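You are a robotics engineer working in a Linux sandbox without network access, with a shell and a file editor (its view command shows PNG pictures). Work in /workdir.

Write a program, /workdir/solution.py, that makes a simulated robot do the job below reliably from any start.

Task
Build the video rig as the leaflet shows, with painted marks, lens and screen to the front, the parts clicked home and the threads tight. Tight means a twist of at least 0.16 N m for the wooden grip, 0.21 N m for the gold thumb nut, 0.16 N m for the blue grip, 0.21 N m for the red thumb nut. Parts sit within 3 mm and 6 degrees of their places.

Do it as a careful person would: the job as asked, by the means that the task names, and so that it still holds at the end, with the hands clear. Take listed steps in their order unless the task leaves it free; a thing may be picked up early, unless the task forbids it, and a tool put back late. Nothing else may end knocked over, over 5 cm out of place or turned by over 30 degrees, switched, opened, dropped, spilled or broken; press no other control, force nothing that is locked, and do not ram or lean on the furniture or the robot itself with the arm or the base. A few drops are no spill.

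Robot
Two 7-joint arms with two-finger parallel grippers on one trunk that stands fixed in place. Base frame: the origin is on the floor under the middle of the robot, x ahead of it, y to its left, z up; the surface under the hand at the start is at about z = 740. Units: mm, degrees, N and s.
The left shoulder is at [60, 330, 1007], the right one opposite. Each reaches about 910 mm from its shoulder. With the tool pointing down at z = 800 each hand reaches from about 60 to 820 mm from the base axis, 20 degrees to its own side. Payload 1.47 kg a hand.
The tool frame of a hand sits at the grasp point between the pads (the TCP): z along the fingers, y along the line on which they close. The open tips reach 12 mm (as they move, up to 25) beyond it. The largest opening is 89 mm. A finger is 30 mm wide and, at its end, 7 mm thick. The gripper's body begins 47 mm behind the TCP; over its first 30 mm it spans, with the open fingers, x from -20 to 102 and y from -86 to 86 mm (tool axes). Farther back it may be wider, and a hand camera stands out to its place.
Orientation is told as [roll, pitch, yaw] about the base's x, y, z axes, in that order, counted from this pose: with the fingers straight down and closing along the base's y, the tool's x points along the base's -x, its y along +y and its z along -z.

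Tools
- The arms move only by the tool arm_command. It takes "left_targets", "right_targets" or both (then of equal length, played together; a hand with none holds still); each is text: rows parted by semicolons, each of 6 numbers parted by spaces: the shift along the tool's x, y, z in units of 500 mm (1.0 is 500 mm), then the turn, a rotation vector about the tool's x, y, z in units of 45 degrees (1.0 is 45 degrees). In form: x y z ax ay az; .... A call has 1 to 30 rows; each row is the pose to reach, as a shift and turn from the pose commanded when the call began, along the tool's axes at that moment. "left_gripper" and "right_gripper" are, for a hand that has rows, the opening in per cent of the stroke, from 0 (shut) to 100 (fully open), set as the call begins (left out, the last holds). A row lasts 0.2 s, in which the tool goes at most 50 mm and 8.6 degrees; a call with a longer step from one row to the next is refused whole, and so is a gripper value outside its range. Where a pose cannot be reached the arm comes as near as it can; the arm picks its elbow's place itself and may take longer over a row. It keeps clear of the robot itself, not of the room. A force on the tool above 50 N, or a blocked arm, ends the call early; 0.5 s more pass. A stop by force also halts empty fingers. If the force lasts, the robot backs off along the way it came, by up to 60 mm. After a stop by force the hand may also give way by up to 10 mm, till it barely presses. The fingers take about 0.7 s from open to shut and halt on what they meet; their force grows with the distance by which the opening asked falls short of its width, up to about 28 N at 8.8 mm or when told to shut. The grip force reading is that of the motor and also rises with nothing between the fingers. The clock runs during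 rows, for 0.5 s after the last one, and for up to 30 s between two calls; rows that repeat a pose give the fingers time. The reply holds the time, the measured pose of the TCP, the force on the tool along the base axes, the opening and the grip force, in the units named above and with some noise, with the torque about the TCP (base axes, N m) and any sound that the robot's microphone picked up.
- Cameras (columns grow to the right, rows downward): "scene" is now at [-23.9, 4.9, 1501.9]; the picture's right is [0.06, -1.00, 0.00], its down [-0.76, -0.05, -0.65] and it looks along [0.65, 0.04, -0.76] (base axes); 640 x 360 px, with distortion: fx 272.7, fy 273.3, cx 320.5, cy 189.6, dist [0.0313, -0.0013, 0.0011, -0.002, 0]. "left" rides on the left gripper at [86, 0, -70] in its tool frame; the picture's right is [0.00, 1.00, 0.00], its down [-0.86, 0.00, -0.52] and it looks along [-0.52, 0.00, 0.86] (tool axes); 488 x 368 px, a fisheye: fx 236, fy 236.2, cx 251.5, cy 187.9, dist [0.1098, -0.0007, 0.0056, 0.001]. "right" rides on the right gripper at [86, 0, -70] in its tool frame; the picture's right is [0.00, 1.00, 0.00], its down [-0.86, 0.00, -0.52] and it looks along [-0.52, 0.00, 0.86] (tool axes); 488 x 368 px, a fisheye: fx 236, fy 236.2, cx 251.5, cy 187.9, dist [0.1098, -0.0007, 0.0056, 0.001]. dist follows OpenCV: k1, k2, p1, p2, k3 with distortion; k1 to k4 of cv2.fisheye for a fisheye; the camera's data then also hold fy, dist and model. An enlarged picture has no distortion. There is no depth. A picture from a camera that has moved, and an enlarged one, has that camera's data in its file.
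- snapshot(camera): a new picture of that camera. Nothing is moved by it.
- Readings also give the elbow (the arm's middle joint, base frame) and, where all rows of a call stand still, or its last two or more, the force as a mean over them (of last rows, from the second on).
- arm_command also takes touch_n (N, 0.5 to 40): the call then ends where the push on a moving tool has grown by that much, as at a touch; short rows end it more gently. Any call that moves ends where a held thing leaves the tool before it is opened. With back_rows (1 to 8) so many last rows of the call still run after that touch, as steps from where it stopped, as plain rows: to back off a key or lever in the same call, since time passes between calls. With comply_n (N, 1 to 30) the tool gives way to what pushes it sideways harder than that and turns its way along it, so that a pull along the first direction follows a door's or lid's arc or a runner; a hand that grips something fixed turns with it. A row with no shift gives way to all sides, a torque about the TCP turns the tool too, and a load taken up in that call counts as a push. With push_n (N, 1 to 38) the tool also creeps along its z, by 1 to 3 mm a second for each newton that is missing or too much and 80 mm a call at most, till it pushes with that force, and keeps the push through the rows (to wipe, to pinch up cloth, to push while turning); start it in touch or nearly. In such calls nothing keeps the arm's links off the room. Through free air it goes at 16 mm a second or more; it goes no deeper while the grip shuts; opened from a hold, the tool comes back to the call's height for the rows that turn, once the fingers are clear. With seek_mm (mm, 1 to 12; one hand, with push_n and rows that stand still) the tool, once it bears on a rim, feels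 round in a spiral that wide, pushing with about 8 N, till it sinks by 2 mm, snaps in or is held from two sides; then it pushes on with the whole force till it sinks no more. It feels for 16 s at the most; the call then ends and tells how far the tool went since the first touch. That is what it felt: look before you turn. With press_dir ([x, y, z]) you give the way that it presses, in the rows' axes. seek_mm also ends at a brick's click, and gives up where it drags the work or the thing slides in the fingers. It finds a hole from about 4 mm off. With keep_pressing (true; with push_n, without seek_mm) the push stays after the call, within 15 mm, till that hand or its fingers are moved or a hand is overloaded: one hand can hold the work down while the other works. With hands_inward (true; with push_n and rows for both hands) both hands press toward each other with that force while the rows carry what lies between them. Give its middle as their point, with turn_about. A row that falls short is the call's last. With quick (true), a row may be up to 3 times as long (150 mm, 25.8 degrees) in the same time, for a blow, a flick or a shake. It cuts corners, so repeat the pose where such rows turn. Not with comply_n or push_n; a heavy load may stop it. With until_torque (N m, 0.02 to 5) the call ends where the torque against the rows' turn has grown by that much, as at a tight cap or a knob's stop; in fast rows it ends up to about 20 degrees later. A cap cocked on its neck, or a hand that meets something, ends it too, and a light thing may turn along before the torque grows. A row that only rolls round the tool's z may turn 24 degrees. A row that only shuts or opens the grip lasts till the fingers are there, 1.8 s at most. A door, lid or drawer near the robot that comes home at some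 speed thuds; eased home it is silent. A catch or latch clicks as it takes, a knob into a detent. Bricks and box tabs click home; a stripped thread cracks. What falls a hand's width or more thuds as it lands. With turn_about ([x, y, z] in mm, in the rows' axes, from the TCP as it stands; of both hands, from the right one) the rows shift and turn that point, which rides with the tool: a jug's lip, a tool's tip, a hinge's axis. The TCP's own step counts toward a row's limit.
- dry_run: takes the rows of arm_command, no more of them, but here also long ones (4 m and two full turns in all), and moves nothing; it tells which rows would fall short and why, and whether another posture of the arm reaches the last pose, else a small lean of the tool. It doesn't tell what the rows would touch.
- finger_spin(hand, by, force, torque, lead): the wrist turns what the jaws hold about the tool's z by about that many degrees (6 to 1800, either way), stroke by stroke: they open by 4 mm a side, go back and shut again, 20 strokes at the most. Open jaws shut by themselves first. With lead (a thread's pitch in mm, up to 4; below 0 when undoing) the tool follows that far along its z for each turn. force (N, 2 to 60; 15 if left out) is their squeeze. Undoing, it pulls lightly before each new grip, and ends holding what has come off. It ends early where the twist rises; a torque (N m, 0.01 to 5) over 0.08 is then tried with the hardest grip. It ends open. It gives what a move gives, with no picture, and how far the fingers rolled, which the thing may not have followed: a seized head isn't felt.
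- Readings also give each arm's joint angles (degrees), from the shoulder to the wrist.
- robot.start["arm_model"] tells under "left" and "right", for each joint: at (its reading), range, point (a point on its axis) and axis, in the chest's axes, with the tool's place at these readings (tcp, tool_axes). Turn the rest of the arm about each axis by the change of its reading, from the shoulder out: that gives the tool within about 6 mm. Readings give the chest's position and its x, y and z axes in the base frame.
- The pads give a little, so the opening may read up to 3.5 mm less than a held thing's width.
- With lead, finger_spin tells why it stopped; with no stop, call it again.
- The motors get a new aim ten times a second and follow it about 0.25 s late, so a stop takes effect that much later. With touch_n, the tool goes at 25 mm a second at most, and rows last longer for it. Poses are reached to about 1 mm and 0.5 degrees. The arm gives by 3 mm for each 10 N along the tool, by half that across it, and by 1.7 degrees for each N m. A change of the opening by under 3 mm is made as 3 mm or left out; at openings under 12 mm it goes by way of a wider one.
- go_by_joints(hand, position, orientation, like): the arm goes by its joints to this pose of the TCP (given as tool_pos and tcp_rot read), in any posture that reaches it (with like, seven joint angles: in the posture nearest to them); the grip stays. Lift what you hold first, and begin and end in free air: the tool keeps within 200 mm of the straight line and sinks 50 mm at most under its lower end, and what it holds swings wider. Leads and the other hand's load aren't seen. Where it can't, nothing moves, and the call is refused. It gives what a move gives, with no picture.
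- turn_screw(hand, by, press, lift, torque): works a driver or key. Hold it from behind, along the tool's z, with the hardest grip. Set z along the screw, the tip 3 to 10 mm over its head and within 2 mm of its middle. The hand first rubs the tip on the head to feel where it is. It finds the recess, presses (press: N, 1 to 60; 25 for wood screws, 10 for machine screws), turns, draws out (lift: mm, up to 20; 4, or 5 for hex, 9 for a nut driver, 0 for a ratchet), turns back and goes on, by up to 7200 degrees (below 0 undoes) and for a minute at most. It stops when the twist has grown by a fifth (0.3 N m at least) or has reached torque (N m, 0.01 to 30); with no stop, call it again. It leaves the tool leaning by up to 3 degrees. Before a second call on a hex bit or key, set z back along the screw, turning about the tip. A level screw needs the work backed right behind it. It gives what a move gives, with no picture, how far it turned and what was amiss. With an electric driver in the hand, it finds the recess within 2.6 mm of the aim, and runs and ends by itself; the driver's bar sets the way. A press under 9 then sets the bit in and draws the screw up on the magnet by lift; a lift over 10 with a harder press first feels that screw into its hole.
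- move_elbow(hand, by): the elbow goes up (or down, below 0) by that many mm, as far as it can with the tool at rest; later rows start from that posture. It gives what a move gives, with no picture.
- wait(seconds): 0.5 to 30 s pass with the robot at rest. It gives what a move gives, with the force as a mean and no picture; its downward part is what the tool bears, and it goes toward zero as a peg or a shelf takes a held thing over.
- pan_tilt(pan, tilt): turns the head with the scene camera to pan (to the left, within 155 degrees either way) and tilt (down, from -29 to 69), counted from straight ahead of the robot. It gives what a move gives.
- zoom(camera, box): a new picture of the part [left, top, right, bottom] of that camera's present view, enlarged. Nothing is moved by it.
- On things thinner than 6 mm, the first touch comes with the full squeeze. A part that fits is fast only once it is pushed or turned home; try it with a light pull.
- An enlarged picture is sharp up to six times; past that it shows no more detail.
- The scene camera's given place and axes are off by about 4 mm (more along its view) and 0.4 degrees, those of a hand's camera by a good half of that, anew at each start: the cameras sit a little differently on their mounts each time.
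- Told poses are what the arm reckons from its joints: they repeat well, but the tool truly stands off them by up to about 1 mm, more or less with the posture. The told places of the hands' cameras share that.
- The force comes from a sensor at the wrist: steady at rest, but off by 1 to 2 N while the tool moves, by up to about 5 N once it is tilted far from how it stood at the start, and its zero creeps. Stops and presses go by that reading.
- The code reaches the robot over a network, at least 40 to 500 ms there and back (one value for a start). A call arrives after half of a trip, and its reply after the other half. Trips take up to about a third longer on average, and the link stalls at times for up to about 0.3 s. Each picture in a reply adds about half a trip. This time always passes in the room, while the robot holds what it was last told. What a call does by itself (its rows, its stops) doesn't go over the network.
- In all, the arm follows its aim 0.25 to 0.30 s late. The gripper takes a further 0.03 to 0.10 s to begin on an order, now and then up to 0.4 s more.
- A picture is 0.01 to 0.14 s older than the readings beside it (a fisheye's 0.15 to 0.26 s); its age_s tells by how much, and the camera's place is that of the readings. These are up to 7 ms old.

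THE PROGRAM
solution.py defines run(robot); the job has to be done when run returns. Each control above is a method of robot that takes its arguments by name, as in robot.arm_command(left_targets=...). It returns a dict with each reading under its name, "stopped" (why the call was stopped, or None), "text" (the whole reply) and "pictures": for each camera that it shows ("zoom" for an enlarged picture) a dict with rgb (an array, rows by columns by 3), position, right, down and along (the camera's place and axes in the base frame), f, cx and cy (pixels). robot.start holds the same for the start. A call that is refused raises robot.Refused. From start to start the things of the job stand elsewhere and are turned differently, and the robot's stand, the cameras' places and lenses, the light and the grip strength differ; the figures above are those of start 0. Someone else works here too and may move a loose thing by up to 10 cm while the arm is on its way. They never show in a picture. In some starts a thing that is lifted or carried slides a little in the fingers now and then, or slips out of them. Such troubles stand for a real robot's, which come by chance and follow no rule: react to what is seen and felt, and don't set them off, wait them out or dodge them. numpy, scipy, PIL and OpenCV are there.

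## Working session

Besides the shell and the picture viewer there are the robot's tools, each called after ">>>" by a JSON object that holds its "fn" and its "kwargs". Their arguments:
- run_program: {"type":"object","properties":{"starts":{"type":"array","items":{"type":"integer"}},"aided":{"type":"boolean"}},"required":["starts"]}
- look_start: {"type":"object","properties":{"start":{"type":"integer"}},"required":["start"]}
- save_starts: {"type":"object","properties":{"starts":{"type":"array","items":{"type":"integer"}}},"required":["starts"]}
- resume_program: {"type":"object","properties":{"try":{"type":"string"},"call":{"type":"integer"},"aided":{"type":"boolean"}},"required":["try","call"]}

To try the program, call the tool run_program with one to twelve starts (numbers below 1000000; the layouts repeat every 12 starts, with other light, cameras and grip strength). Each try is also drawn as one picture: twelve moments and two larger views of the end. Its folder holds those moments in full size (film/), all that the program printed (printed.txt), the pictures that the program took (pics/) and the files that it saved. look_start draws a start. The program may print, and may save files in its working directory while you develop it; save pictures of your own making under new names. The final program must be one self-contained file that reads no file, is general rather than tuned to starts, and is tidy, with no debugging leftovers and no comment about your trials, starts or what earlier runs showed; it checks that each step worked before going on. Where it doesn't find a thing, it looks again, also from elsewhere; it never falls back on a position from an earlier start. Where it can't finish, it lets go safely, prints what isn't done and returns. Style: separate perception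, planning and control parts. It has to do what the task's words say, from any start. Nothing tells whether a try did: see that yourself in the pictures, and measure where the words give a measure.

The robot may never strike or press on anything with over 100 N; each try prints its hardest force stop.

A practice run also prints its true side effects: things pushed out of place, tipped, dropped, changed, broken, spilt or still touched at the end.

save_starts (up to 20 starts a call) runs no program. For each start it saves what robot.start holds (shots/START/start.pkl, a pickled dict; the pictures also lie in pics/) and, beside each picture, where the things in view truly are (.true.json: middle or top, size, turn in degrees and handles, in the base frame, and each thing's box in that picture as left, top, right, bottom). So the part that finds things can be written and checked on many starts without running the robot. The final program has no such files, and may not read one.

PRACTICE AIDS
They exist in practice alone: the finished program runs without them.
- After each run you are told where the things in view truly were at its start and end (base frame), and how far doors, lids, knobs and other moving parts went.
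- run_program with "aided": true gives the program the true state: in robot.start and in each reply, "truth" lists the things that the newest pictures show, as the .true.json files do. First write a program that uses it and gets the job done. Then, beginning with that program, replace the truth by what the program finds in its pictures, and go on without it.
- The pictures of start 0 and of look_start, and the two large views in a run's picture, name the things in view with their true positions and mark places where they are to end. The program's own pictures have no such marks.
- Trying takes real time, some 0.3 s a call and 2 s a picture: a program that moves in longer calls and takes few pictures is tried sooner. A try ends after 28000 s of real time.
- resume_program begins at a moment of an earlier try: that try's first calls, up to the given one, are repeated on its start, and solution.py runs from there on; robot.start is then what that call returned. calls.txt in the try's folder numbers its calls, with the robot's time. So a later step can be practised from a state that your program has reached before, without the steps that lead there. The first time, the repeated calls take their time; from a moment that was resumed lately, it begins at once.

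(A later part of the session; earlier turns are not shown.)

>>> {"fn": "run_program", "kwargs": {"starts": [20,21,22,23], "aided": true}}

```text
start 20: the program ran to its end; ended at 6552 s after 3333 calls; force stops 0; side effects: none; picture: runs/024_start20/film.png
truly, at the start (base frame, mm): rig base plate middle [695.0, 30.0, 760.0], turned -90.0 degrees; yellow filter middle [780.0, 380.0, 794.0], turned -90.0 degrees; purple filter middle [780.0, 270.0, 794.0], turned -90.0 degrees; lens hood middle [600.0, 404.0, 788.0], turned -114.0 degrees; top bar middle [472.0, 66.0, 758.0], turned -70.0 degrees; white diffuser middle [780.0, -345.0, 779.0], turned -90.0 degrees; release plate middle [600.0, 200.0, 758.0], turned -90.0 degrees; white camera middle [715.0, 252.0, 791.0], turned -90.0 degrees; orange battery middle [486.0, 425.0, 753.0], turned 106.0 degrees; memory card middle [540.0, 280.0, 764.0], turned -90.0 degrees; bubble level middle [426.0, 352.0, 751.0], turned 108.0 degrees; filter holder middle [677.0, 451.0, 772.0], turned -81.0 degrees; wooden grip middle [710.0, -191.0, 763.0], turned -101.0 degrees; gold thumb nut middle [646.0, -399.0, 749.0], turned 126.0 degrees; blue grip middle [767.0, -160.0, 763.0], turned -123.0 degrees; red thumb nut middle [549.0, -337.0, 755.0], turned 77.0 degrees
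truly, at the end (base frame, mm): rig base plate middle [690.0, 31.0, 760.0], turned -90.0 degrees; yellow filter middle [640.0, 31.0, 815.0], turned -90.0 degrees; purple filter middle [658.0, 31.0, 815.0], turned -90.0 degrees; lens hood middle [604.0, 31.0, 812.0], turned -90.0 degrees; top bar middle [734.0, 31.0, 898.0], turned -90.0 degrees; white diffuser middle [867.0, -267.0, 749.0], turned 26.0 degrees; release plate middle [735.0, 31.0, 771.0], turned -90.0 degrees; white camera middle [715.0, 31.0, 818.0], turned -91.0 degrees; orange battery middle [740.0, 68.0, 833.0], turned 89.0 degrees; memory card middle [738.0, -7.0, 837.0], turned -91.0 degrees; bubble level middle [735.0, 31.0, 867.0], turned 89.0 degrees; filter holder middle [641.0, 30.0, 800.0], turned -90.0 degrees; wooden grip middle [735.0, 128.0, 834.0], turned -134.0 degrees; gold thumb nut middle [735.0, 128.0, 904.0], turned -70.0 degrees; blue grip middle [736.0, -66.0, 834.0], turned -112.0 degrees; red thumb nut middle [736.0, -66.0, 904.0], turned -118.0 degrees
built 19 calls 3333 real 4737 FAILED diffuser troubles 53

start 21: the program ran to its end; ended at 7714 s after 3625 calls; force stops 0; side effects: none; picture: runs/024_start21/film.png
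truly, at the start (base frame, mm): rig base plate middle [690.0, 118.0, 760.0], turned -90.0 degrees; yellow filter middle [775.0, 468.0, 794.0], turned -90.0 degrees; purple filter middle [775.0, 358.0, 794.0], turned -90.0 degrees; lens hood middle [482.0, 388.0, 784.0], turned 77.0 degrees; top bar middle [438.0, 134.0, 757.0], turned -57.0 degrees; white diffuser middle [775.0, -257.0, 779.0], turned -90.0 degrees; release plate middle [595.0, 288.0, 758.0], turned -90.0 degrees; white camera middle [691.0, 354.0, 791.0], turned -74.0 degrees; orange battery middle [522.0, 487.0, 770.0], turned -82.0 degrees; memory card middle [535.0, 368.0, 764.0], turned -90.0 degrees; bubble level middle [364.0, 454.0, 751.0], turned -144.0 degrees; filter holder middle [659.0, 491.0, 774.0], turned 178.0 degrees; wooden grip middle [775.0, -52.0, 821.0], turned -90.0 degrees; gold thumb nut middle [630.0, -47.0, 755.0], turned -90.0 degrees; blue grip middle [682.0, -52.0, 821.0], turned -178.0 degrees; red thumb nut middle [604.0, -122.0, 755.0], turned 84.0 degrees
truly, at the end (base frame, mm): rig base plate middle [687.0, 119.0, 760.0], turned -90.0 degrees; yellow filter middle [637.0, 119.0, 815.0], turned -90.0 degrees; purple filter middle [655.0, 118.0, 815.0], turned -90.0 degrees; lens hood middle [601.0, 118.0, 812.0], turned -90.0 degrees; top bar middle [731.0, 119.0, 898.0], turned -90.0 degrees; white diffuser middle [796.0, -258.0, 779.0], turned -90.0 degrees; release plate middle [732.0, 119.0, 771.0], turned -90.0 degrees; white camera middle [712.0, 119.0, 818.0], turned -91.0 degrees; orange battery middle [736.0, 156.0, 833.0], turned -91.0 degrees; memory card middle [735.0, 81.0, 837.0], turned 89.0 degrees; bubble level middle [732.0, 119.0, 867.0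], turned -179.0 degrees; filter holder middle [638.0, 119.0, 800.0], turned -90.0 degrees; wooden grip middle [731.0, 216.0, 834.0], turned 71.0 degrees; gold thumb nut middle [731.0, 216.0, 904.0], turned 139.0 degrees; blue grip middle [732.0, 22.0, 834.0], turned -77.0 degrees; red thumb nut middle [732.0, 22.0, 904.0], turned 133.0 degrees
built 19 calls 3625 real 5179 FAILED diffuser troubles 55

start 22: the program ran to its end; ended at 4601 s after 2301 calls; force stops 0; side effects: none; picture: runs/024_start22/film.png
truly, at the start (base frame, mm): rig base plate middle [695.0, 30.0, 760.0], turned -90.0 degrees; yellow filter middle [780.0, 380.0, 794.0], turned -90.0 degrees; purple filter middle [780.0, 270.0, 794.0], turned -90.0 degrees; lens hood middle [607.0, 419.0, 788.0], turned -91.0 degrees; top bar middle [426.0, 115.0, 751.0], turned 103.0 degrees; white diffuser middle [780.0, -345.0, 779.0], turned -90.0 degrees; release plate middle [600.0, 200.0, 758.0], turned -90.0 degrees; white camera middle [670.0, 255.0, 791.0], turned -90.0 degrees; orange battery middle [582.0, 302.0, 755.0], turned -104.0 degrees; memory card middle [540.0, 280.0, 764.0], turned -90.0 degrees; bubble level middle [370.0, 382.0, 751.0], turned 39.0 degrees; filter holder middle [715.0, 425.0, 774.0], turned 120.0 degrees; wooden grip middle [780.0, -140.0, 821.0], turned -90.0 degrees; gold thumb nut middle [635.0, -135.0, 755.0], turned -90.0 degrees; blue grip middle [705.0, -140.0, 821.0], turned -90.0 degrees; red thumb nut middle [589.0, -162.0, 755.0], turned -159.0 degrees
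truly, at the end (base frame, mm): rig base plate middle [692.0, 31.0, 760.0], turned -90.0 degrees; yellow filter middle [641.0, 31.0, 815.0], turned -90.0 degrees; purple filter middle [659.0, 31.0, 815.0], turned -90.0 degrees; lens hood middle [606.0, 31.0, 812.0], turned -90.0 degrees; top bar middle [736.0, 31.0, 898.0], turned -90.0 degrees; white diffuser middle [719.0, 32.0, 949.0], turned 89.0 degrees; release plate middle [737.0, 31.0, 771.0], turned -90.0 degrees; white camera middle [717.0, 31.0, 818.0], turned -90.0 degrees; orange battery middle [741.0, 68.0, 833.0], turned -90.0 degrees; memory card middle [740.0, -7.0, 837.0], turned 89.0 degrees; bubble level middle [736.0, 31.0, 867.0], turned -1.0 degrees; filter holder middle [643.0, 31.0, 800.0], turned -90.0 degrees; wooden grip middle [736.0, 128.0, 834.0], turned 174.0 degrees; gold thumb nut middle [736.0, 128.0, 904.0], turned 7.0 degrees; blue grip middle [737.0, -66.0, 834.0], turned 21.0 degrees; red thumb nut middle [737.0, -66.0, 904.0], turned 94.0 degrees
built 20 calls 2301 real 3808  troubles 43

start 23: the program ran to its end; ended at 3411 s after 1661 calls; force stops 0; side effects: none; picture: runs/024_start23/film.png
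truly, at the start (base frame, mm): rig base plate middle [695.0, 30.0, 760.0], turned -90.0 degrees; yellow filter middle [780.0, 380.0, 794.0], turned -90.0 degrees; purple filter middle [780.0, 270.0, 794.0], turned -90.0 degrees; lens hood middle [482.0, 367.0, 786.0], turned 151.0 degrees; top bar middle [525.0, 30.0, 759.0], turned -90.0 degrees; white diffuser middle [780.0, -345.0, 779.0], turned -90.0 degrees; release plate middle [600.0, 200.0, 758.0], turned -90.0 degrees; white camera middle [670.0, 255.0, 791.0], turned -90.0 degrees; orange battery middle [573.0, 310.0, 755.0], turned 37.0 degrees; memory card middle [540.0, 280.0, 764.0], turned -90.0 degrees; bubble level middle [600.0, 408.0, 759.0], turned -134.0 degrees; filter holder middle [696.0, 436.0, 774.0], turned 110.0 degrees; wooden grip middle [780.0, -140.0, 821.0], turned -90.0 degrees; gold thumb nut middle [635.0, -135.0, 755.0], turned -90.0 degrees; blue grip middle [694.0, -165.0, 763.0], turned 94.0 degrees; red thumb nut middle [514.0, -248.0, 755.0], turned -158.0 degrees
truly, at the end (base frame, mm): rig base plate middle [691.0, 30.0, 760.0], turned -90.0 degrees; yellow filter middle [640.0, 30.0, 815.0], turned -90.0 degrees; purple filter middle [658.0, 30.0, 815.0], turned -90.0 degrees; lens hood middle [605.0, 31.0, 812.0], turned -90.0 degrees; top bar middle [735.0, 30.0, 898.0], turned -90.0 degrees; white diffuser middle [718.0, 30.0, 949.0], turned -89.0 degrees; release plate middle [736.0, 30.0, 771.0], turned -90.0 degrees; white camera middle [716.0, 30.0, 818.0], turned -90.0 degrees; orange battery middle [740.0, 67.0, 833.0], turned 91.0 degrees; memory card middle [740.0, -8.0, 837.0], turned -90.0 degrees; bubble level middle [736.0, 30.0, 867.0], turned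 180.0 degrees; filter holder middle [642.0, 30.0, 800.0], turned -90.0 degrees; wooden grip middle [736.0, 127.0, 834.0], turned 37.0 degrees; gold thumb nut middle [736.0, 127.0, 904.0], turned 11.0 degrees; blue grip middle [736.0, -67.0, 834.0], turned 74.0 degrees; red thumb nut middle [736.0, -67.0, 904.0], turned -72.0 degrees
built 20 calls 1661 real 2757  troubles 26
```

```bash
cd /workdir; for s in 20 21 22 23; do echo "#### $s"; grep -E "TROUBLE|=====|FAILED|drag|HANDOVER" runs/024_start$s/log.txt | sed -E 's/TROUBLE //; s/ : /:/; s/ cost.*//' | cut -c1-75 | uniq -f1 -c | sed 's/^ *1 //;s/^ *//' | awk '/=====/{printf "\n%s %s %s:",$1,$3,$4;next}{printf " | %s",$0}'; echo; done
```

```text
#### 20
 | 70 forced drop top bar (444.2 29.9 780.9) | 72 in go:it slipped out of the fingers
131 filter holder:
180 release plate: | 194 in go:the arm cannot go that way | 196 in put_in:it found no way there; nothing moved | 215 in go:the arm cannot go that way | 217 in put_in:it found no way there; nothing moved | 227 in go:the arm cannot go that way
257 camera :
299 orange battery: | 331 forced drop orange battery (426.0 495.0 815.2) | 333 in go:it slipped out of the fingers
418 bubble level:
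446 memory card: | 465 forced drop memory card (552.5 243.0 912.2) | 467 in go:it slipped out of the fingers | 525 PLAN memory card left y 23.8 lean 0/45 HANDOVER | 534 in take:the fingers did not find it as thick as it is | 535 PLAN memory card left y 23.8 lean 0/45 HANDOVER | 544 in take:the fingers did not find it as thick as it is | 545 PLAN memory card left y 23.8 lean 0/45 HANDOVER | 554 in take:the fingers did not find it as thick as it is | 555 PLAN memory card left y 23.8 lean 0/45 HANDOVER | 578 in take_over:the fingers did not find it as thick as it is | 580 in get_rid:it slipped out of the fingers | 607 in plan_transfer:no grasp is free | 630 PLAN memory card left y 23.8 lean 19/45 HANDOVER | 638 PLAN memory card right y 23.8 lean 0/45 HANDOVER | 651 in take:the fingers did not find it as thick as it is | 652 PLAN memory card left y 23.8 lean 0/45 HANDOVER | 663 in take:the fingers did not find it as thick as it is | 664 PLAN memory card left y 23.8 lean 0/45 HANDOVER | 675 in take:the fingers did not find it as thick as it is | 676 PLAN memory card right y 23.8 lean 0/45 HANDOVER | 689 in take:the fingers did not find it as thick as it is | 690 PLAN memory card left y 23.8 lean 0/45 HANDOVER
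739 purple filter: | 752 forced drop purple filter (585.7 57.1 921.7) | 754 in go:it slipped out of the fingers
820 yellow filter:
845 lens hood:
873 wooden grip: | 890 forced drop wooden grip (492.5 -66.4 925.4) | 892 in go:it slipped out of the fingers
968 blue grip:
1032 top bar:
1083 gold thumb:
1135 red thumb:
1169 mic mount: | 1182 forced drop mic mount (594.9 101.3 941.5) | 1184 in go:it slipped out of the fingers | 1226 PLAN mic mount right y 13.6 lean 19/75 HANDOVER
1280 LED light: | 1293 forced drop LED light (364.4 -2.0 855.4) | 1295 in go:it slipped out of the fingers
1369 monitor : | 1385 forced drop monitor (700.6 -344.9 812.6) | 1387 in go:it slipped out of the fingers
1484 diffuser : | 1495 forced drop diffuser (779.7 -346.0 923.8) | 1497 in go:it slipped out of the fingers | 6 1573 in search:it is nowhere to be seen | 1984 PLAN diffuser right y 65.4 lean 43/68 HANDOVER | 1988 PLAN diffuser right x 3.9 lean 33/45 HANDOVER | 1989 in go:the arm cannot go that way | 15 2065 in search:it is nowhere to be seen | 3115 PLAN diffuser right z 45.0 lean 52/45 HANDOVER | 3123 in plan_transfer:no grasp is free | 3123 in plan_drag:no grasp is free, and it cannot be drawn into the open | 3123 in plan_transfer:no grasp is free | 3123 in plan_drag:no grasp is free, and it cannot be drawn into the open | 3123 in plan_transfer:no grasp is free | 3123 in plan_drag:no grasp is free, and it cannot be drawn into the open | 3123 FAILED diffuser no grasp is free, and it cannot be drawn into the open
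3123 teal battery: | 3138 forced drop teal battery (861.5 -347.7 811.0) | 3141 in go:it slipped out of the fingers
3260 microphone :
#### 21
 | 70 forced drop top bar (430.5 134.7 780.8) | 72 in go:it slipped out of the fingers
128 filter holder: | 142 in go:it slipped out of the fingers | 213 forced drop filter holder (450.5 49.8 831.6) | 215 in go:it slipped out of the fingers
287 release plate:
324 camera : | 351 in go:the arm cannot go that way
365 orange battery: | 380 forced drop orange battery (586.4 307.1 899.5) | 382 in go:it slipped out of the fingers
491 bubble level: | 502 forced drop bubble level (363.2 452.9 809.0) | 504 in go:it slipped out of the fingers
649 memory card:
683 purple filter: | 693 forced drop purple filter (774.2 356.3 856.4) | 695 in go:it slipped out of the fingers
776 yellow filter:
802 lens hood: | 812 forced drop lens hood (482.6 389.8 931.4) | 813 in go:row 1 steps farther than a row can; nothing moved | 814 in get_rid:it slipped out of the fingers | 860 in go:there is no clear way for the hand
887 wooden grip:
936 blue grip:
968 top bar:
1058 gold thumb: | 1069 forced drop gold thumb nut (427.9 -24.8 833.9) | 1071 in go:it slipped out of the fingers | 1131 PLAN gold thumb nut right x 29.4 lean 30/75 HANDOVER
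1179 red thumb: | 1210 forced drop red thumb nut (464.7 5.2 868.6) | 1212 in go:it slipped out of the fingers | 1234 in go:the arm cannot go that way | 3 1275 PLAN red thumb nut right x 29.4 lean 45/68 HANDOVER
1336 mic mount:
1374 LED light: | 1385 forced drop LED light (407.1 -199.0 801.3) | 1387 in go:it slipped out of the fingers | 1423 in go:the hand did not get there | 1427 in go:it slipped out of the fingers | 13 1435 in go:there is no clear way for the hand | 1498 in go:it slipped out of the fingers
1566 monitor : | 1584 forced drop monitor (694.4 -256.2 848.0) | 1586 in go:it slipped out of the fingers
1712 diffuser : | 1722 forced drop diffuser (773.4 -256.1 967.7) | 1724 in go:it slipped out of the fingers | 22 1856 in pick_up:it does not lie as it seemed to | 3431 FAILED diffuser it does not lie as it seemed to
3431 teal battery: | 3465 forced drop teal battery (395.6 1.7 975.1) | 3467 in go:it slipped out of the fingers
3568 microphone :
#### 22
 | 68 forced drop top bar (427.3 116.0 778.2) | 70 in go:it slipped out of the fingers
128 filter holder: | 139 forced drop filter holder (652.9 392.4 894.8) | 141 in go:it slipped out of the fingers
266 release plate: | 280 forced drop release plate (614.8 132.4 845.3) | 282 in go:it slipped out of the fingers
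350 camera : | 360 forced drop camera (616.6 29.7 900.5) | 364 in aim:it is not in the hand as it should be | 365 in get_rid:it slipped out of the fingers | 414 in go:the arm cannot go that way | 465 in take:the fingers did not find it as thick as it is | 493 in take:it slipped out of the fingers
574 orange battery: | 612 forced drop orange battery (321.2 -0.3 792.1) | 614 in go:it slipped out of the fingers
684 bubble level: | 694 forced drop bubble level (413.7 322.7 799.9) | 696 in go:it slipped out of the fingers
786 memory card: | 803 forced drop memory card (640.5 -8.0 912.8) | 805 in go:it slipped out of the fingers | 841 in plan_transfer:no grasp is free | 841 PLAN drag memory card left lean 0 (-51.7 -18.8 0.0) | 853 in plan_transfer:no grasp is free | 853 PLAN drag memory card left lean 0 (-20.0 0.0 0.0) | 863 in plan_transfer:no grasp is free | 863 PLAN drag memory card left lean 0 (15.3 -12.9 0.0) | 873 in plan_transfer:no grasp is free | 873 PLAN drag memory card left lean 0 (-15.3 12.9 0.0) | 883 in plan_transfer:no grasp is free | 883 PLAN drag memory card left lean 0 (15.3 -12.9 0.0) | 893 in plan_transfer:no grasp is free | 893 PLAN drag memory card left lean 0 (-23.5 8.6 0.0) | 903 in plan_transfer:no grasp is free | 903 PLAN drag memory card left lean 0 (20.0 0.0 0.0) | 913 in plan_transfer:no grasp is free | 913 PLAN drag memory card left lean 0 (15.3 -12.9 0.0) | 923 in plan_transfer:no grasp is free | 923 PLAN drag memory card left lean 0 (10.0 -17.3 0.0) | 944 in take:the fingers did not find it as thick as it is | 951 PLAN memory card left y 23.8 lean 0/45 HANDOVER | 964 in go:it slipped out of the fingers | 991 PLAN memory card left y 23.8 lean 0/45 HANDOVER | 1000 in take:it slipped out of the fingers | 1030 PLAN memory card right y 23.8 lean 0/45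 HANDOVER | 1039 in take:the fingers did not find it as thick as it is | 1040 PLAN memory card right y 23.8 lean 0/45 HANDOVER | 1051 in go:it slipped out of the fingers | 1076 in plan_transfer:no grasp is free | 1087 forced drop mic mount (515.6 -132.7 802.4) | 1089 in go:it slipped out of the fingers | 1134 PLAN memory card right y 23.8 lean 0/45 HANDOVER | 1145 in go:it slipped out of the fingers | 1170 PLAN memory card left y 23.8 lean 0/45 HANDOVER | 1181 in go:it slipped out of the fingers | 1208 in plan_transfer:no grasp is free | 1228 PLAN memory card right y 23.8 lean 0/45 HANDOVER | 1241 in take:the fingers did not find it as thick as it is | 1242 PLAN memory card right y 23.8 lean 0/45 HANDOVER | 1251 in take:the fingers did not find it as thick as it is | 1252 PLAN memory card right y 23.8 lean 0/45 HANDOVER
1300 purple filter:
1326 yellow filter:
1352 lens hood:
1379 wooden grip: | 1411 in go:it slipped out of the fingers | 1440 in go:there is no clear way for the hand | 1455 forced drop wooden grip (409.4 39.2 894.0) | 1457 in go:it slipped out of the fingers | 2 1504 in go:there is no clear way for the hand
1555 blue grip:
1587 top bar: | 1597 forced drop red thumb nut (451.5 -277.4 816.3) | 1599 in go:it slipped out of the fingers
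1691 gold thumb:
1722 red thumb: | 1722 PLAN red thumb nut left x 29.4 lean 45/68 HANDOVER
1786 mic mount:
1840 LED light:
1893 monitor :
1934 diffuser : | 1944 forced drop diffuser (721.3 -209.1 1014.8) | 1946 in go:it slipped out of the fingers | 2008 PLAN diffuser right y 65.4 lean 0/45 HANDOVER | 2020 in go:it slipped out of the fingers | 2045 in plan_transfer:no grasp is free | 2056 forced drop teal battery (740.6 -293.6 816.5) | 2058 in go:it slipped out of the fingers | 2103 in plan_transfer:no grasp is free | 2120 PLAN diffuser right y 65.4 lean 12/52 HANDOVER | 2124 PLAN diffuser right y 65.4 lean 0/45 HANDOVER
2168 teal battery:
2225 microphone :
2265 audit :
#### 23

91 filter holder:
150 release plate: | 165 forced drop release plate (599.2 201.4 813.9) | 167 in go:it slipped out of the fingers
236 camera : | 245 in go:the arm cannot go that way | 247 in put_in:it found no way there; nothing moved | 267 in go:the arm cannot go that way | 269 in put_in:it found no way there; nothing moved | 291 forced drop camera (632.0 99.7 898.1) | 293 in go:it slipped out of the fingers | 330 in go:the arm cannot go that way | 332 in put_in:it found no way there; nothing moved | 352 in go:the arm cannot go that way | 354 in put_in:it found no way there; nothing moved | 374 in go:the arm cannot go that way | 376 in put_in:it found no way there; nothing moved | 397 in go:the arm cannot go that way | 399 in put_in:it found no way there; nothing moved | 419 in go:the arm cannot go that way
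472 orange battery: | 488 forced drop orange battery (629.8 285.3 794.7) | 490 in go:it slipped out of the fingers
581 bubble level:
608 memory card: | 625 forced drop memory card (539.1 280.1 792.4) | 627 in go:it slipped out of the fingers | 694 in go:the arm cannot go that way
716 purple filter: | 727 forced drop purple filter (780.0 271.0 922.2) | 729 in go:it slipped out of the fingers
820 yellow filter: | 835 forced drop yellow filter (714.7 287.1 941.5) | 837 in go:it slipped out of the fingers | 897 PLAN yellow filter left y 63.6 lean 0/45 HANDOVER
940 lens hood:
971 wooden grip:
1022 blue grip:
1070 top bar: | 1129 forced drop top bar (528.7 40.8 901.0) | 1131 in go:it slipped out of the fingers
1193 gold thumb:
1228 red thumb:
1260 mic mount:
1291 LED light: | 1322 forced drop LED light (443.7 -235.4 866.6) | 1324 in go:it slipped out of the fingers
1418 monitor :
1459 diffuser :
1484 teal battery: | 1499 forced drop teal battery (510.5 -50.1 994.8) | 1501 in go:it slipped out of the fingers | 1529 in go:there is no clear way for the hand | 1553 in go:the arm cannot go that way | 1555 in go:there is no clear way for the hand
1598 microphone :
1625 audit :
```

```bash
cd /workdir && awk '$1>=236 && $1<=256' runs/024_start23/log.txt | cut -c1-230; echo ....; awk '$1>=320 && $1<=336' runs/024_start23/log.txt | cut -c1-230; echo; awk '$1>=408 && $1<=432' runs/024_start23/log.txt | cut -c1-230; echo;  awk '$1>=180 && $1<=198' runs/024_start20/log.txt | cut -c1-230; grep -h "DRY" runs/024*/log.txt | cut -c1-270
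```

```text
236  rig True (596.3 31.3 748.3) 0.2 err(-0.7 1.3 0.8)
236  atseat release plate sup 0.93 col 0.95 err(-0.6 0.5 -1.0) [761.0, 780.0]
236  pair seat-nominal (0.0 0.0 0.2) (-0.1 0.0 0.0) held-seat (0.2 0.0 0.1) (-0.2 0.0 -0.2)
236  INSPECT release plate fast True (0.2 0.1 0.2)
236 CHECKPOINT 02 t 427 cpu 142
236 ===== camera
236 PLAN camera left x 39.8 lean 0/0 final cost 2.7 centre (0.0 -42.0 50.9)
238    l r6 gripper=57.1 (689.8 215.2 868.1) (-0.4 0.0 90.2) F (-0.1 -0.6 0.1)  w 51.1
240  recheck camera (668.9 255.7 791.2) up(0.00 0.00 1.00) yaw 0 err(-1.1 0.8 0.2) moved(1.1) v7/6
241    l r1  (689.7 212.7 847.1) (0.0 0.0 90.1) F (0.6 -0.8 0.3)  w 51.1
242    l r8 touch_n=4 (689.4 213.8 809.2) (-0.4 -0.6 90.2) F (0.1 -0.8 0.1)  w 51.1
243    l r1 gripper=33.5 (689.6 213.9 809.4) (-0.4 -0.5 90.2) F (0.5 -1.0 0.4)  w 40.0
244    l r4 touch_n=12.7 (689.1 214.2 837.0) (-0.4 -0.4 90.1) F (0.4 -0.4 -2.9)  w 40.0
245   DRY left hand would fall short: row 9, 10, 11, 12, 13 (row 9: joint 1 at its end (1 is at the shoulder); short by 22.0 mm and 0.0 degrees; another posture of the arm reaches the last pose) ['(149.0 -66.3 -107.5 77.1 -63.2 79
245 TROUBLE in go : the arm cannot go that way
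246    l r8  (661.6 219.5 1120.6) (-0.4 -0.3 90.2) F (0.3 -0.3 -2.4)  w 40.0
247   REFUSED go_by_joints it found no way there; nothing moved
247 TROUBLE in put_in : it found no way there; nothing moved
248    l r3 touch_n=12.7 (649.7 221.7 1135.5) (-0.4 -0.3 90.2) F (0.1 -0.8 -3.1)  w 40.0
250    l r11  (716.9 273.9 836.6) (0.0 -0.6 120.2) F (0.0 -0.9 -2.8)  w 40.0
252  inhand sup 0.73 seen 1719 d (-1.1 -0.3 0.4) (-0.3 0.4 0.2) doubt (0.3 0.3 0.3 0.2 0.1 0.1) err(6.3 11.1 -0.1)
253    l r4 touch_n=4 (719.3 272.9 813.9) (-0.3 -0.8 120.2) F (0.0 -0.7 -2.7)  w 40.0
254    l r8 touch_n=2.5 (718.8 272.7 809.4) (-0.4 -0.8 120.3) F (0.2 -0.6 -1.9)  w 40.0 touch7
255    l r1 gripper=57.1 (718.9 272.7 809.5) (-0.4 -0.8 120.2) F (-0.1 -0.4 -0.1)  w 50.8
256    l r4  (718.5 272.9 869.5) (-0.4 -0.8 120.2) F (0.0 -0.8 -0.3)  w 50.8
256 PLAN camera left x 39.8 lean 0/0 final cost 3.2 centre (0.0 -42.0 50.9)
....
320  recheck camera (618.6 130.4 808.7) up(0.01 -0.15 0.99) yaw 28 err(8.4 8.7 -3.7) moved(0.8) v7/4
320 PLAN camera left x 39.8 lean 9/0 final cost 4.7 centre (0.0 -42.0 50.9)
322    l r17 gripper=57.1 (649.5 112.3 892.1) (-0.6 8.7 118.2) F (0.3 -0.7 -0.4)  w 50.4
324  recheck camera (618.6 130.7 808.5) up(0.01 -0.15 0.99) yaw 28 err(8.4 9.1 -3.7) moved(0.3) v7/7
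325    l r1  (651.9 111.0 869.9) (-0.6 8.7 118.2) F (0.6 -0.5 -0.7)  w 50.4
326    l r8 touch_n=4 (654.3 105.5 833.6) (-0.7 8.3 118.2) F (0.7 -1.7 1.2)  w 50.4
327    l r1  (654.8 106.9 832.9) (-0.4 8.8 118.8) F (1.0 -2.2 1.4)  w 50.8
328    l r1 gripper=33.5 (654.5 105.8 832.9) (-0.8 8.9 118.5) F (0.3 -3.4 1.4)  w 40.4
329    l r4 touch_n=12.7 (655.4 106.3 859.6) (-0.7 8.5 118.5) F (0.4 -0.9 -3.3)  w 40.0
330   DRY left hand would fall short: row 8, 9, 10 (row 8: joint 1 at its end (1 is at the shoulder); short by 9.0 mm and 2.0 degrees; another posture of the arm reaches the last pose) ['(161.3 -45.1 -129.6 89.3 -34.7 55.5 -22.2)'
330 TROUBLE in go : the arm cannot go that way
331    l r7  (654.8 106.7 1120.3) (-0.7 8.4 118.5) F (0.6 -0.7 -3.6)  w 40.0
332   REFUSED go_by_joints it found no way there; nothing moved
332 TROUBLE in put_in : it found no way there; nothing moved
333    l r3 touch_n=12.7 (654.1 106.9 1135.5) (-0.8 8.6 118.6) F (0.3 -0.9 -3.1)  w 40.0
335    l r12  (718.7 274.0 836.3) (0.1 0.5 120.1) F (0.1 -0.9 -2.8)  w 40.0

408    l r4  (719.9 274.9 869.5) (-1.3 0.0 -60.0) F (0.0 -0.8 -0.5)  w 50.8
408 PLAN camera left x 39.8 lean 15/15 to (400.4 -270.0 740.3) cost 7.4 centre (0.0 -40.0 52.6)
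410    l r25 gripper=57.1 (710.0 289.9 889.6) (3.4 13.4 134.5) F (0.8 -1.0 -0.7)  w 50.8
412    l r5  (708.9 290.4 869.3) (0.1 15.0 120.0) F (0.6 -0.7 -0.4)  w 50.8
414  recheck camera (680.3 299.7 790.7) up(0.00 -0.00 1.00) yaw 30 err(6.7 11.0 -0.3) moved(0.9) v2/0
415    l r1  (712.0 285.8 848.5) (0.0 15.1 120.4) F (-0.1 -1.3 -0.1)  w 50.8
416    l r8 touch_n=4 (717.3 277.9 812.1) (-0.1 15.1 120.4) F (0.5 -0.8 -0.5)  w 50.8
417    l r1 gripper=33.5 (717.0 278.2 812.4) (-0.1 15.0 120.4) F (0.9 -0.6 -0.7)  w 40.0
418    l r4 touch_n=12.7 (717.0 277.9 840.6) (-0.2 15.2 120.4) F (0.6 -0.7 -3.5)  w 40.0
419   DRY left hand would fall short: row 17, 18, 19, 20, 21, 22, 23, 24, 25, 26, 27 (row 17: joint 1 at its end (1 is at the shoulder); short by 10.0 mm and 1.0 degrees; another posture of the arm reaches the  ['(134.5 -69.7 -104
419 TROUBLE in go : the arm cannot go that way
420    l r7  (715.4 277.3 1120.6) (0.0 14.9 120.5) F (0.1 -1.1 -3.4)  w 40.0
421    l go_b  (299.6 620.1 1059.7) (0.0 0.0 -129.8) F (0.2 -1.2 -3.2)  w 40.0
423    l r25  (397.3 -307.7 832.7) (0.2 15.4 89.8) F (0.8 -1.1 -3.6)  w 40.0
425  inhand sup 0.72 seen 1149 d (-0.8 0.2 -0.7) (0.3 -0.3 -0.2) doubt (0.4 0.3 0.4 0.2 0.2 0.1) err(-0.1 1.3 -0.7)
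426    l r5 touch_n=4 (400.8 -307.8 808.4) (0.1 15.0 89.8) F (0.9 -1.1 -3.1)  w 40.0
427    l r8 touch_n=2.5 (400.7 -307.8 803.9) (0.1 15.0 89.8) F (0.5 -1.1 -3.0)  w 40.0 touch7
428    l r1 gripper=57.1 (399.7 -308.0 804.1) (0.1 15.0 89.8) F (0.8 -1.3 -0.6)  w 50.8
429    l r5  (400.1 -292.1 861.1) (0.2 15.0 89.8) F (0.7 -1.4 -0.8)  w 50.8
429 PLAN camera right x 39.8 lean 0/0 final cost 2.7 centre (0.0 -42.0 50.9)
431    l r27  (300.0 620.2 1059.3) (0.3 0.0 -129.9) F (0.4 -0.6 -0.5)  w 50.8

180  rig True (596.1 30.5 747.8) -0.1 err(0.1 -0.5 0.3)
180  atseat filter holder sup 0.84 col 0.98 err(1.2 -0.1 -0.9) [761.0, 840.0]
180  pair seat-nominal (0.2 0.0 -0.1) (-0.1 -0.3 -0.0) held-seat (-0.6 0.1 0.8) (-0.0 0.0 0.0)
180  INSPECT filter holder fast True (0.6 0.8 0.1)
180 CHECKPOINT 01 t 344 cpu 155
180 ===== release plate
182    l r28 gripper=100.0 (524.2 209.9 853.2) (-27.8 -28.8 52.6) F (0.0 0.6 0.2)  w 88.8
184  recheck releas (602.0 200.6 756.4) up(-0.00 0.00 1.00) yaw -0 err(2.0 0.6 -1.6) moved(1.2) v6/4
184  facing (0.9 0.0) 2
184 PLAN release plate left x 41.6 lean 0/0 final cost 2.4 centre (0.0 0.0 10.0)
186    l r12 gripper=59.1 (602.2 200.0 837.6) (0.0 -0.2 89.8) F (0.4 -0.1 0.6)  w 52.8
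188  recheck releas (600.8 200.5 755.2) up(-0.02 -0.00 1.00) yaw 0 err(0.7 0.5 -3.0) moved(1.7) v7/6
188  facing (0.6 0.0) 2
189    l r1  (601.6 201.6 813.2) (1.5 0.1 90.2) F (0.2 0.5 0.2)  w 52.8
190    l r8 touch_n=4 (601.7 200.2 777.6) (1.5 0.1 90.2) F (0.2 0.3 0.4)  w 52.8
191    l r1  (600.9 200.7 776.8) (1.4 0.1 89.7) F (0.1 0.5 0.4)  w 52.8
192    l r1 gripper=35.5 (600.9 200.4 777.2) (1.5 0.2 89.7) F (0.2 0.1 0.6)  w 41.9
193    l r4 touch_n=5.7 (601.4 201.0 804.8) (1.4 0.1 89.7) F (0.2 0.6 -0.6)  w 41.9
194   DRY left hand would fall short: row 3, 4, 5, 6 (row 3: joint 6 at its end (1 is at the shoulder); short by 12.0 mm and 0.0 degrees; another posture of the arm reaches the last pose) ['(-146.6 -79.4 104.5 48.5 -107.7 -87.8 76
194 TROUBLE in go : the arm cannot go that way
195    l r8  (600.5 201.5 904.9) (0.8 0.6 89.8) F (0.2 0.5 -0.4)  w 41.9 left hand out of reach, approached as far as the arm can: row 3 (row 3: joint 6 at its end (1 is at the should
196   REFUSED go_by_joints it found no way there; nothing moved
196 TROUBLE in put_in : it found no way there; nothing moved
197    l r3 touch_n=5.7 (599.8 201.9 921.2) (0.0 0.6 89.8) F (0.2 0.3 -0.6)  w 41.9
194   DRY left hand would fall short: row 3, 4, 5, 6 (row 3: joint 6 at its end (1 is at the shoulder); short by 12.0 mm and 0.0 degrees; another posture of the arm reaches the last pose) ['(-146.6 -79.4 104.5 48.5 -107.7 -87.8 76.6)']
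215   DRY left hand would fall short: row 6, 7, 8, 9, 10, 11, 12, 13 (row 6: joint 6, 7 at its end (1 is at the shoulder); short by 18.0 mm and 0.0 degrees; another posture of the arm reaches the last pose) ['(-132.1 -63.9 113.8 83.0 -120.7 -72.0 155.1)']
227   DRY left hand would fall short: row 4, 5, 6, 7, 8, 9, 10, 11, 12, 13 (row 4: joint 6, 7 at its end (1 is at the shoulder); short by 1.0 mm and 3.0 degrees; another posture of the arm reaches the last pose ['(-137.7 -55.5 125.2 77.9 -134.6 -70.5 164.1)']
1989   DRY right hand would fall short: row 5, 6, 7, 8, 9 (row 5: joint 1 at its end (1 is at the shoulder); short by 6.0 mm and 5.0 degrees; another posture of the arm reaches the last pose) ['(-175.6 -55.4 135.5 96.2 57.6 6.5 31.5)']
351   DRY left hand would fall short: row 1, 2, 3, 4 (row 1: joint 1 at its end (1 is at the shoulder); short by 20.0 mm and 0.0 degrees; another posture of the arm reaches the last pose) ['(175.1 -79.6 -90.9 61.6 -89.4 108.4 -34.3)']
1234   DRY left hand would fall short: row 14, 15, 16, 17 (row 14: joint 1 at its end (1 is at the shoulder); short by 16.0 mm and 6.0 degrees; another posture of the arm reaches the last pose) ['(106.1 -29.8 -91.0 142.0 -2.8 3.8 25.7)']
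1422   DRY left hand would fall short: row 15, 16, 17, 18, 19, 20 (row 15: joint 1 at its end (1 is at the shoulder); short by 3.0 mm and 2.0 degrees; another posture of the arm reaches the last pose) ['(158.0 -85.4 -102.7 116.1 -119.8 37.8 40.6)']
414   DRY right hand would fall short: row 1, 2, 3, 4, 13, 14, 15, 16, 17, 18, 19, 20, 21, 22, 23 (row 1: joint 1 at its end (1 is at the shoulder); short by 14.0 mm and 0.0 degrees; another posture of the arm  ['(175.3 -84.5 -93.5 45.0 -74.9 79.0 -38.1)']
245   DRY left hand would fall short: row 9, 10, 11, 12, 13 (row 9: joint 1 at its end (1 is at the shoulder); short by 22.0 mm and 0.0 degrees; another posture of the arm reaches the last pose) ['(149.0 -66.3 -107.5 77.1 -63.2 79.6 -49.9)']
267   DRY left hand would fall short: row 11, 12, 13, 14, 15 (row 11: joint 1 at its end (1 is at the shoulder); short by 19.0 mm and 2.0 degrees; another posture of the arm reaches the last pose) ['(156.4 -55.3 -132.6 71.1 -40.4 69.7 144.9)']
330   DRY left hand would fall short: row 8, 9, 10 (row 8: joint 1 at its end (1 is at the shoulder); short by 9.0 mm and 2.0 degrees; another posture of the arm reaches the last pose) ['(161.3 -45.1 -129.6 89.3 -34.7 55.5 -22.2)']
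352   DRY left hand would fall short: row 11, 12, 13, 14, 15 (row 11: joint 1 at its end (1 is at the shoulder); short by 18.0 mm and 2.0 degrees; another posture of the arm reaches the last pose) ['(158.3 -53.8 -136.4 71.1 -36.7 68.4 142.8)']
374   DRY left hand would fall short: row 11, 12, 13, 14, 15 (row 11: joint 1 at its end (1 is at the shoulder); short by 20.0 mm and 2.0 degrees; another posture of the arm reaches the last pose) ['(149.9 -65.9 -113.4 68.1 -58.3 79.3 -29.4)']
397   DRY left hand would fall short: row 11, 12, 13, 14, 15 (row 11: joint 1 at its end (1 is at the shoulder); short by 19.0 mm and 2.0 degrees; another posture of the arm reaches the last pose) ['(157.2 -54.8 -134.1 70.9 -38.7 69.2 144.1)']
419   DRY left hand would fall short: row 17, 18, 19, 20, 21, 22, 23, 24, 25, 26, 27 (row 17: joint 1 at its end (1 is at the shoulder); short by 10.0 mm and 1.0 degrees; another posture of the arm reaches the  ['(134.5 -69.7 -104.4 82.7 -60.3 65.7 -29.2)']
694   DRY left hand would fall short: row 12, 13, 14, 15 (row 12: joint 1 at its end (1 is at the shoulder); short by 17.0 mm and 0.0 degrees; another posture of the arm reaches the last pose) ['(126.2 -28.6 -117.3 123.1 -34.7 48.4 -59.0)']
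1553   DRY left hand would fall short: row 2, 3 (row 2: joint 1 at its end (1 is at the shoulder); short by 4.0 mm and 5.0 degrees; another posture of the arm reaches the last pose) ['(175.3 -33.8 -98.7 131.8 -67.5 80.6 99.1)']
```

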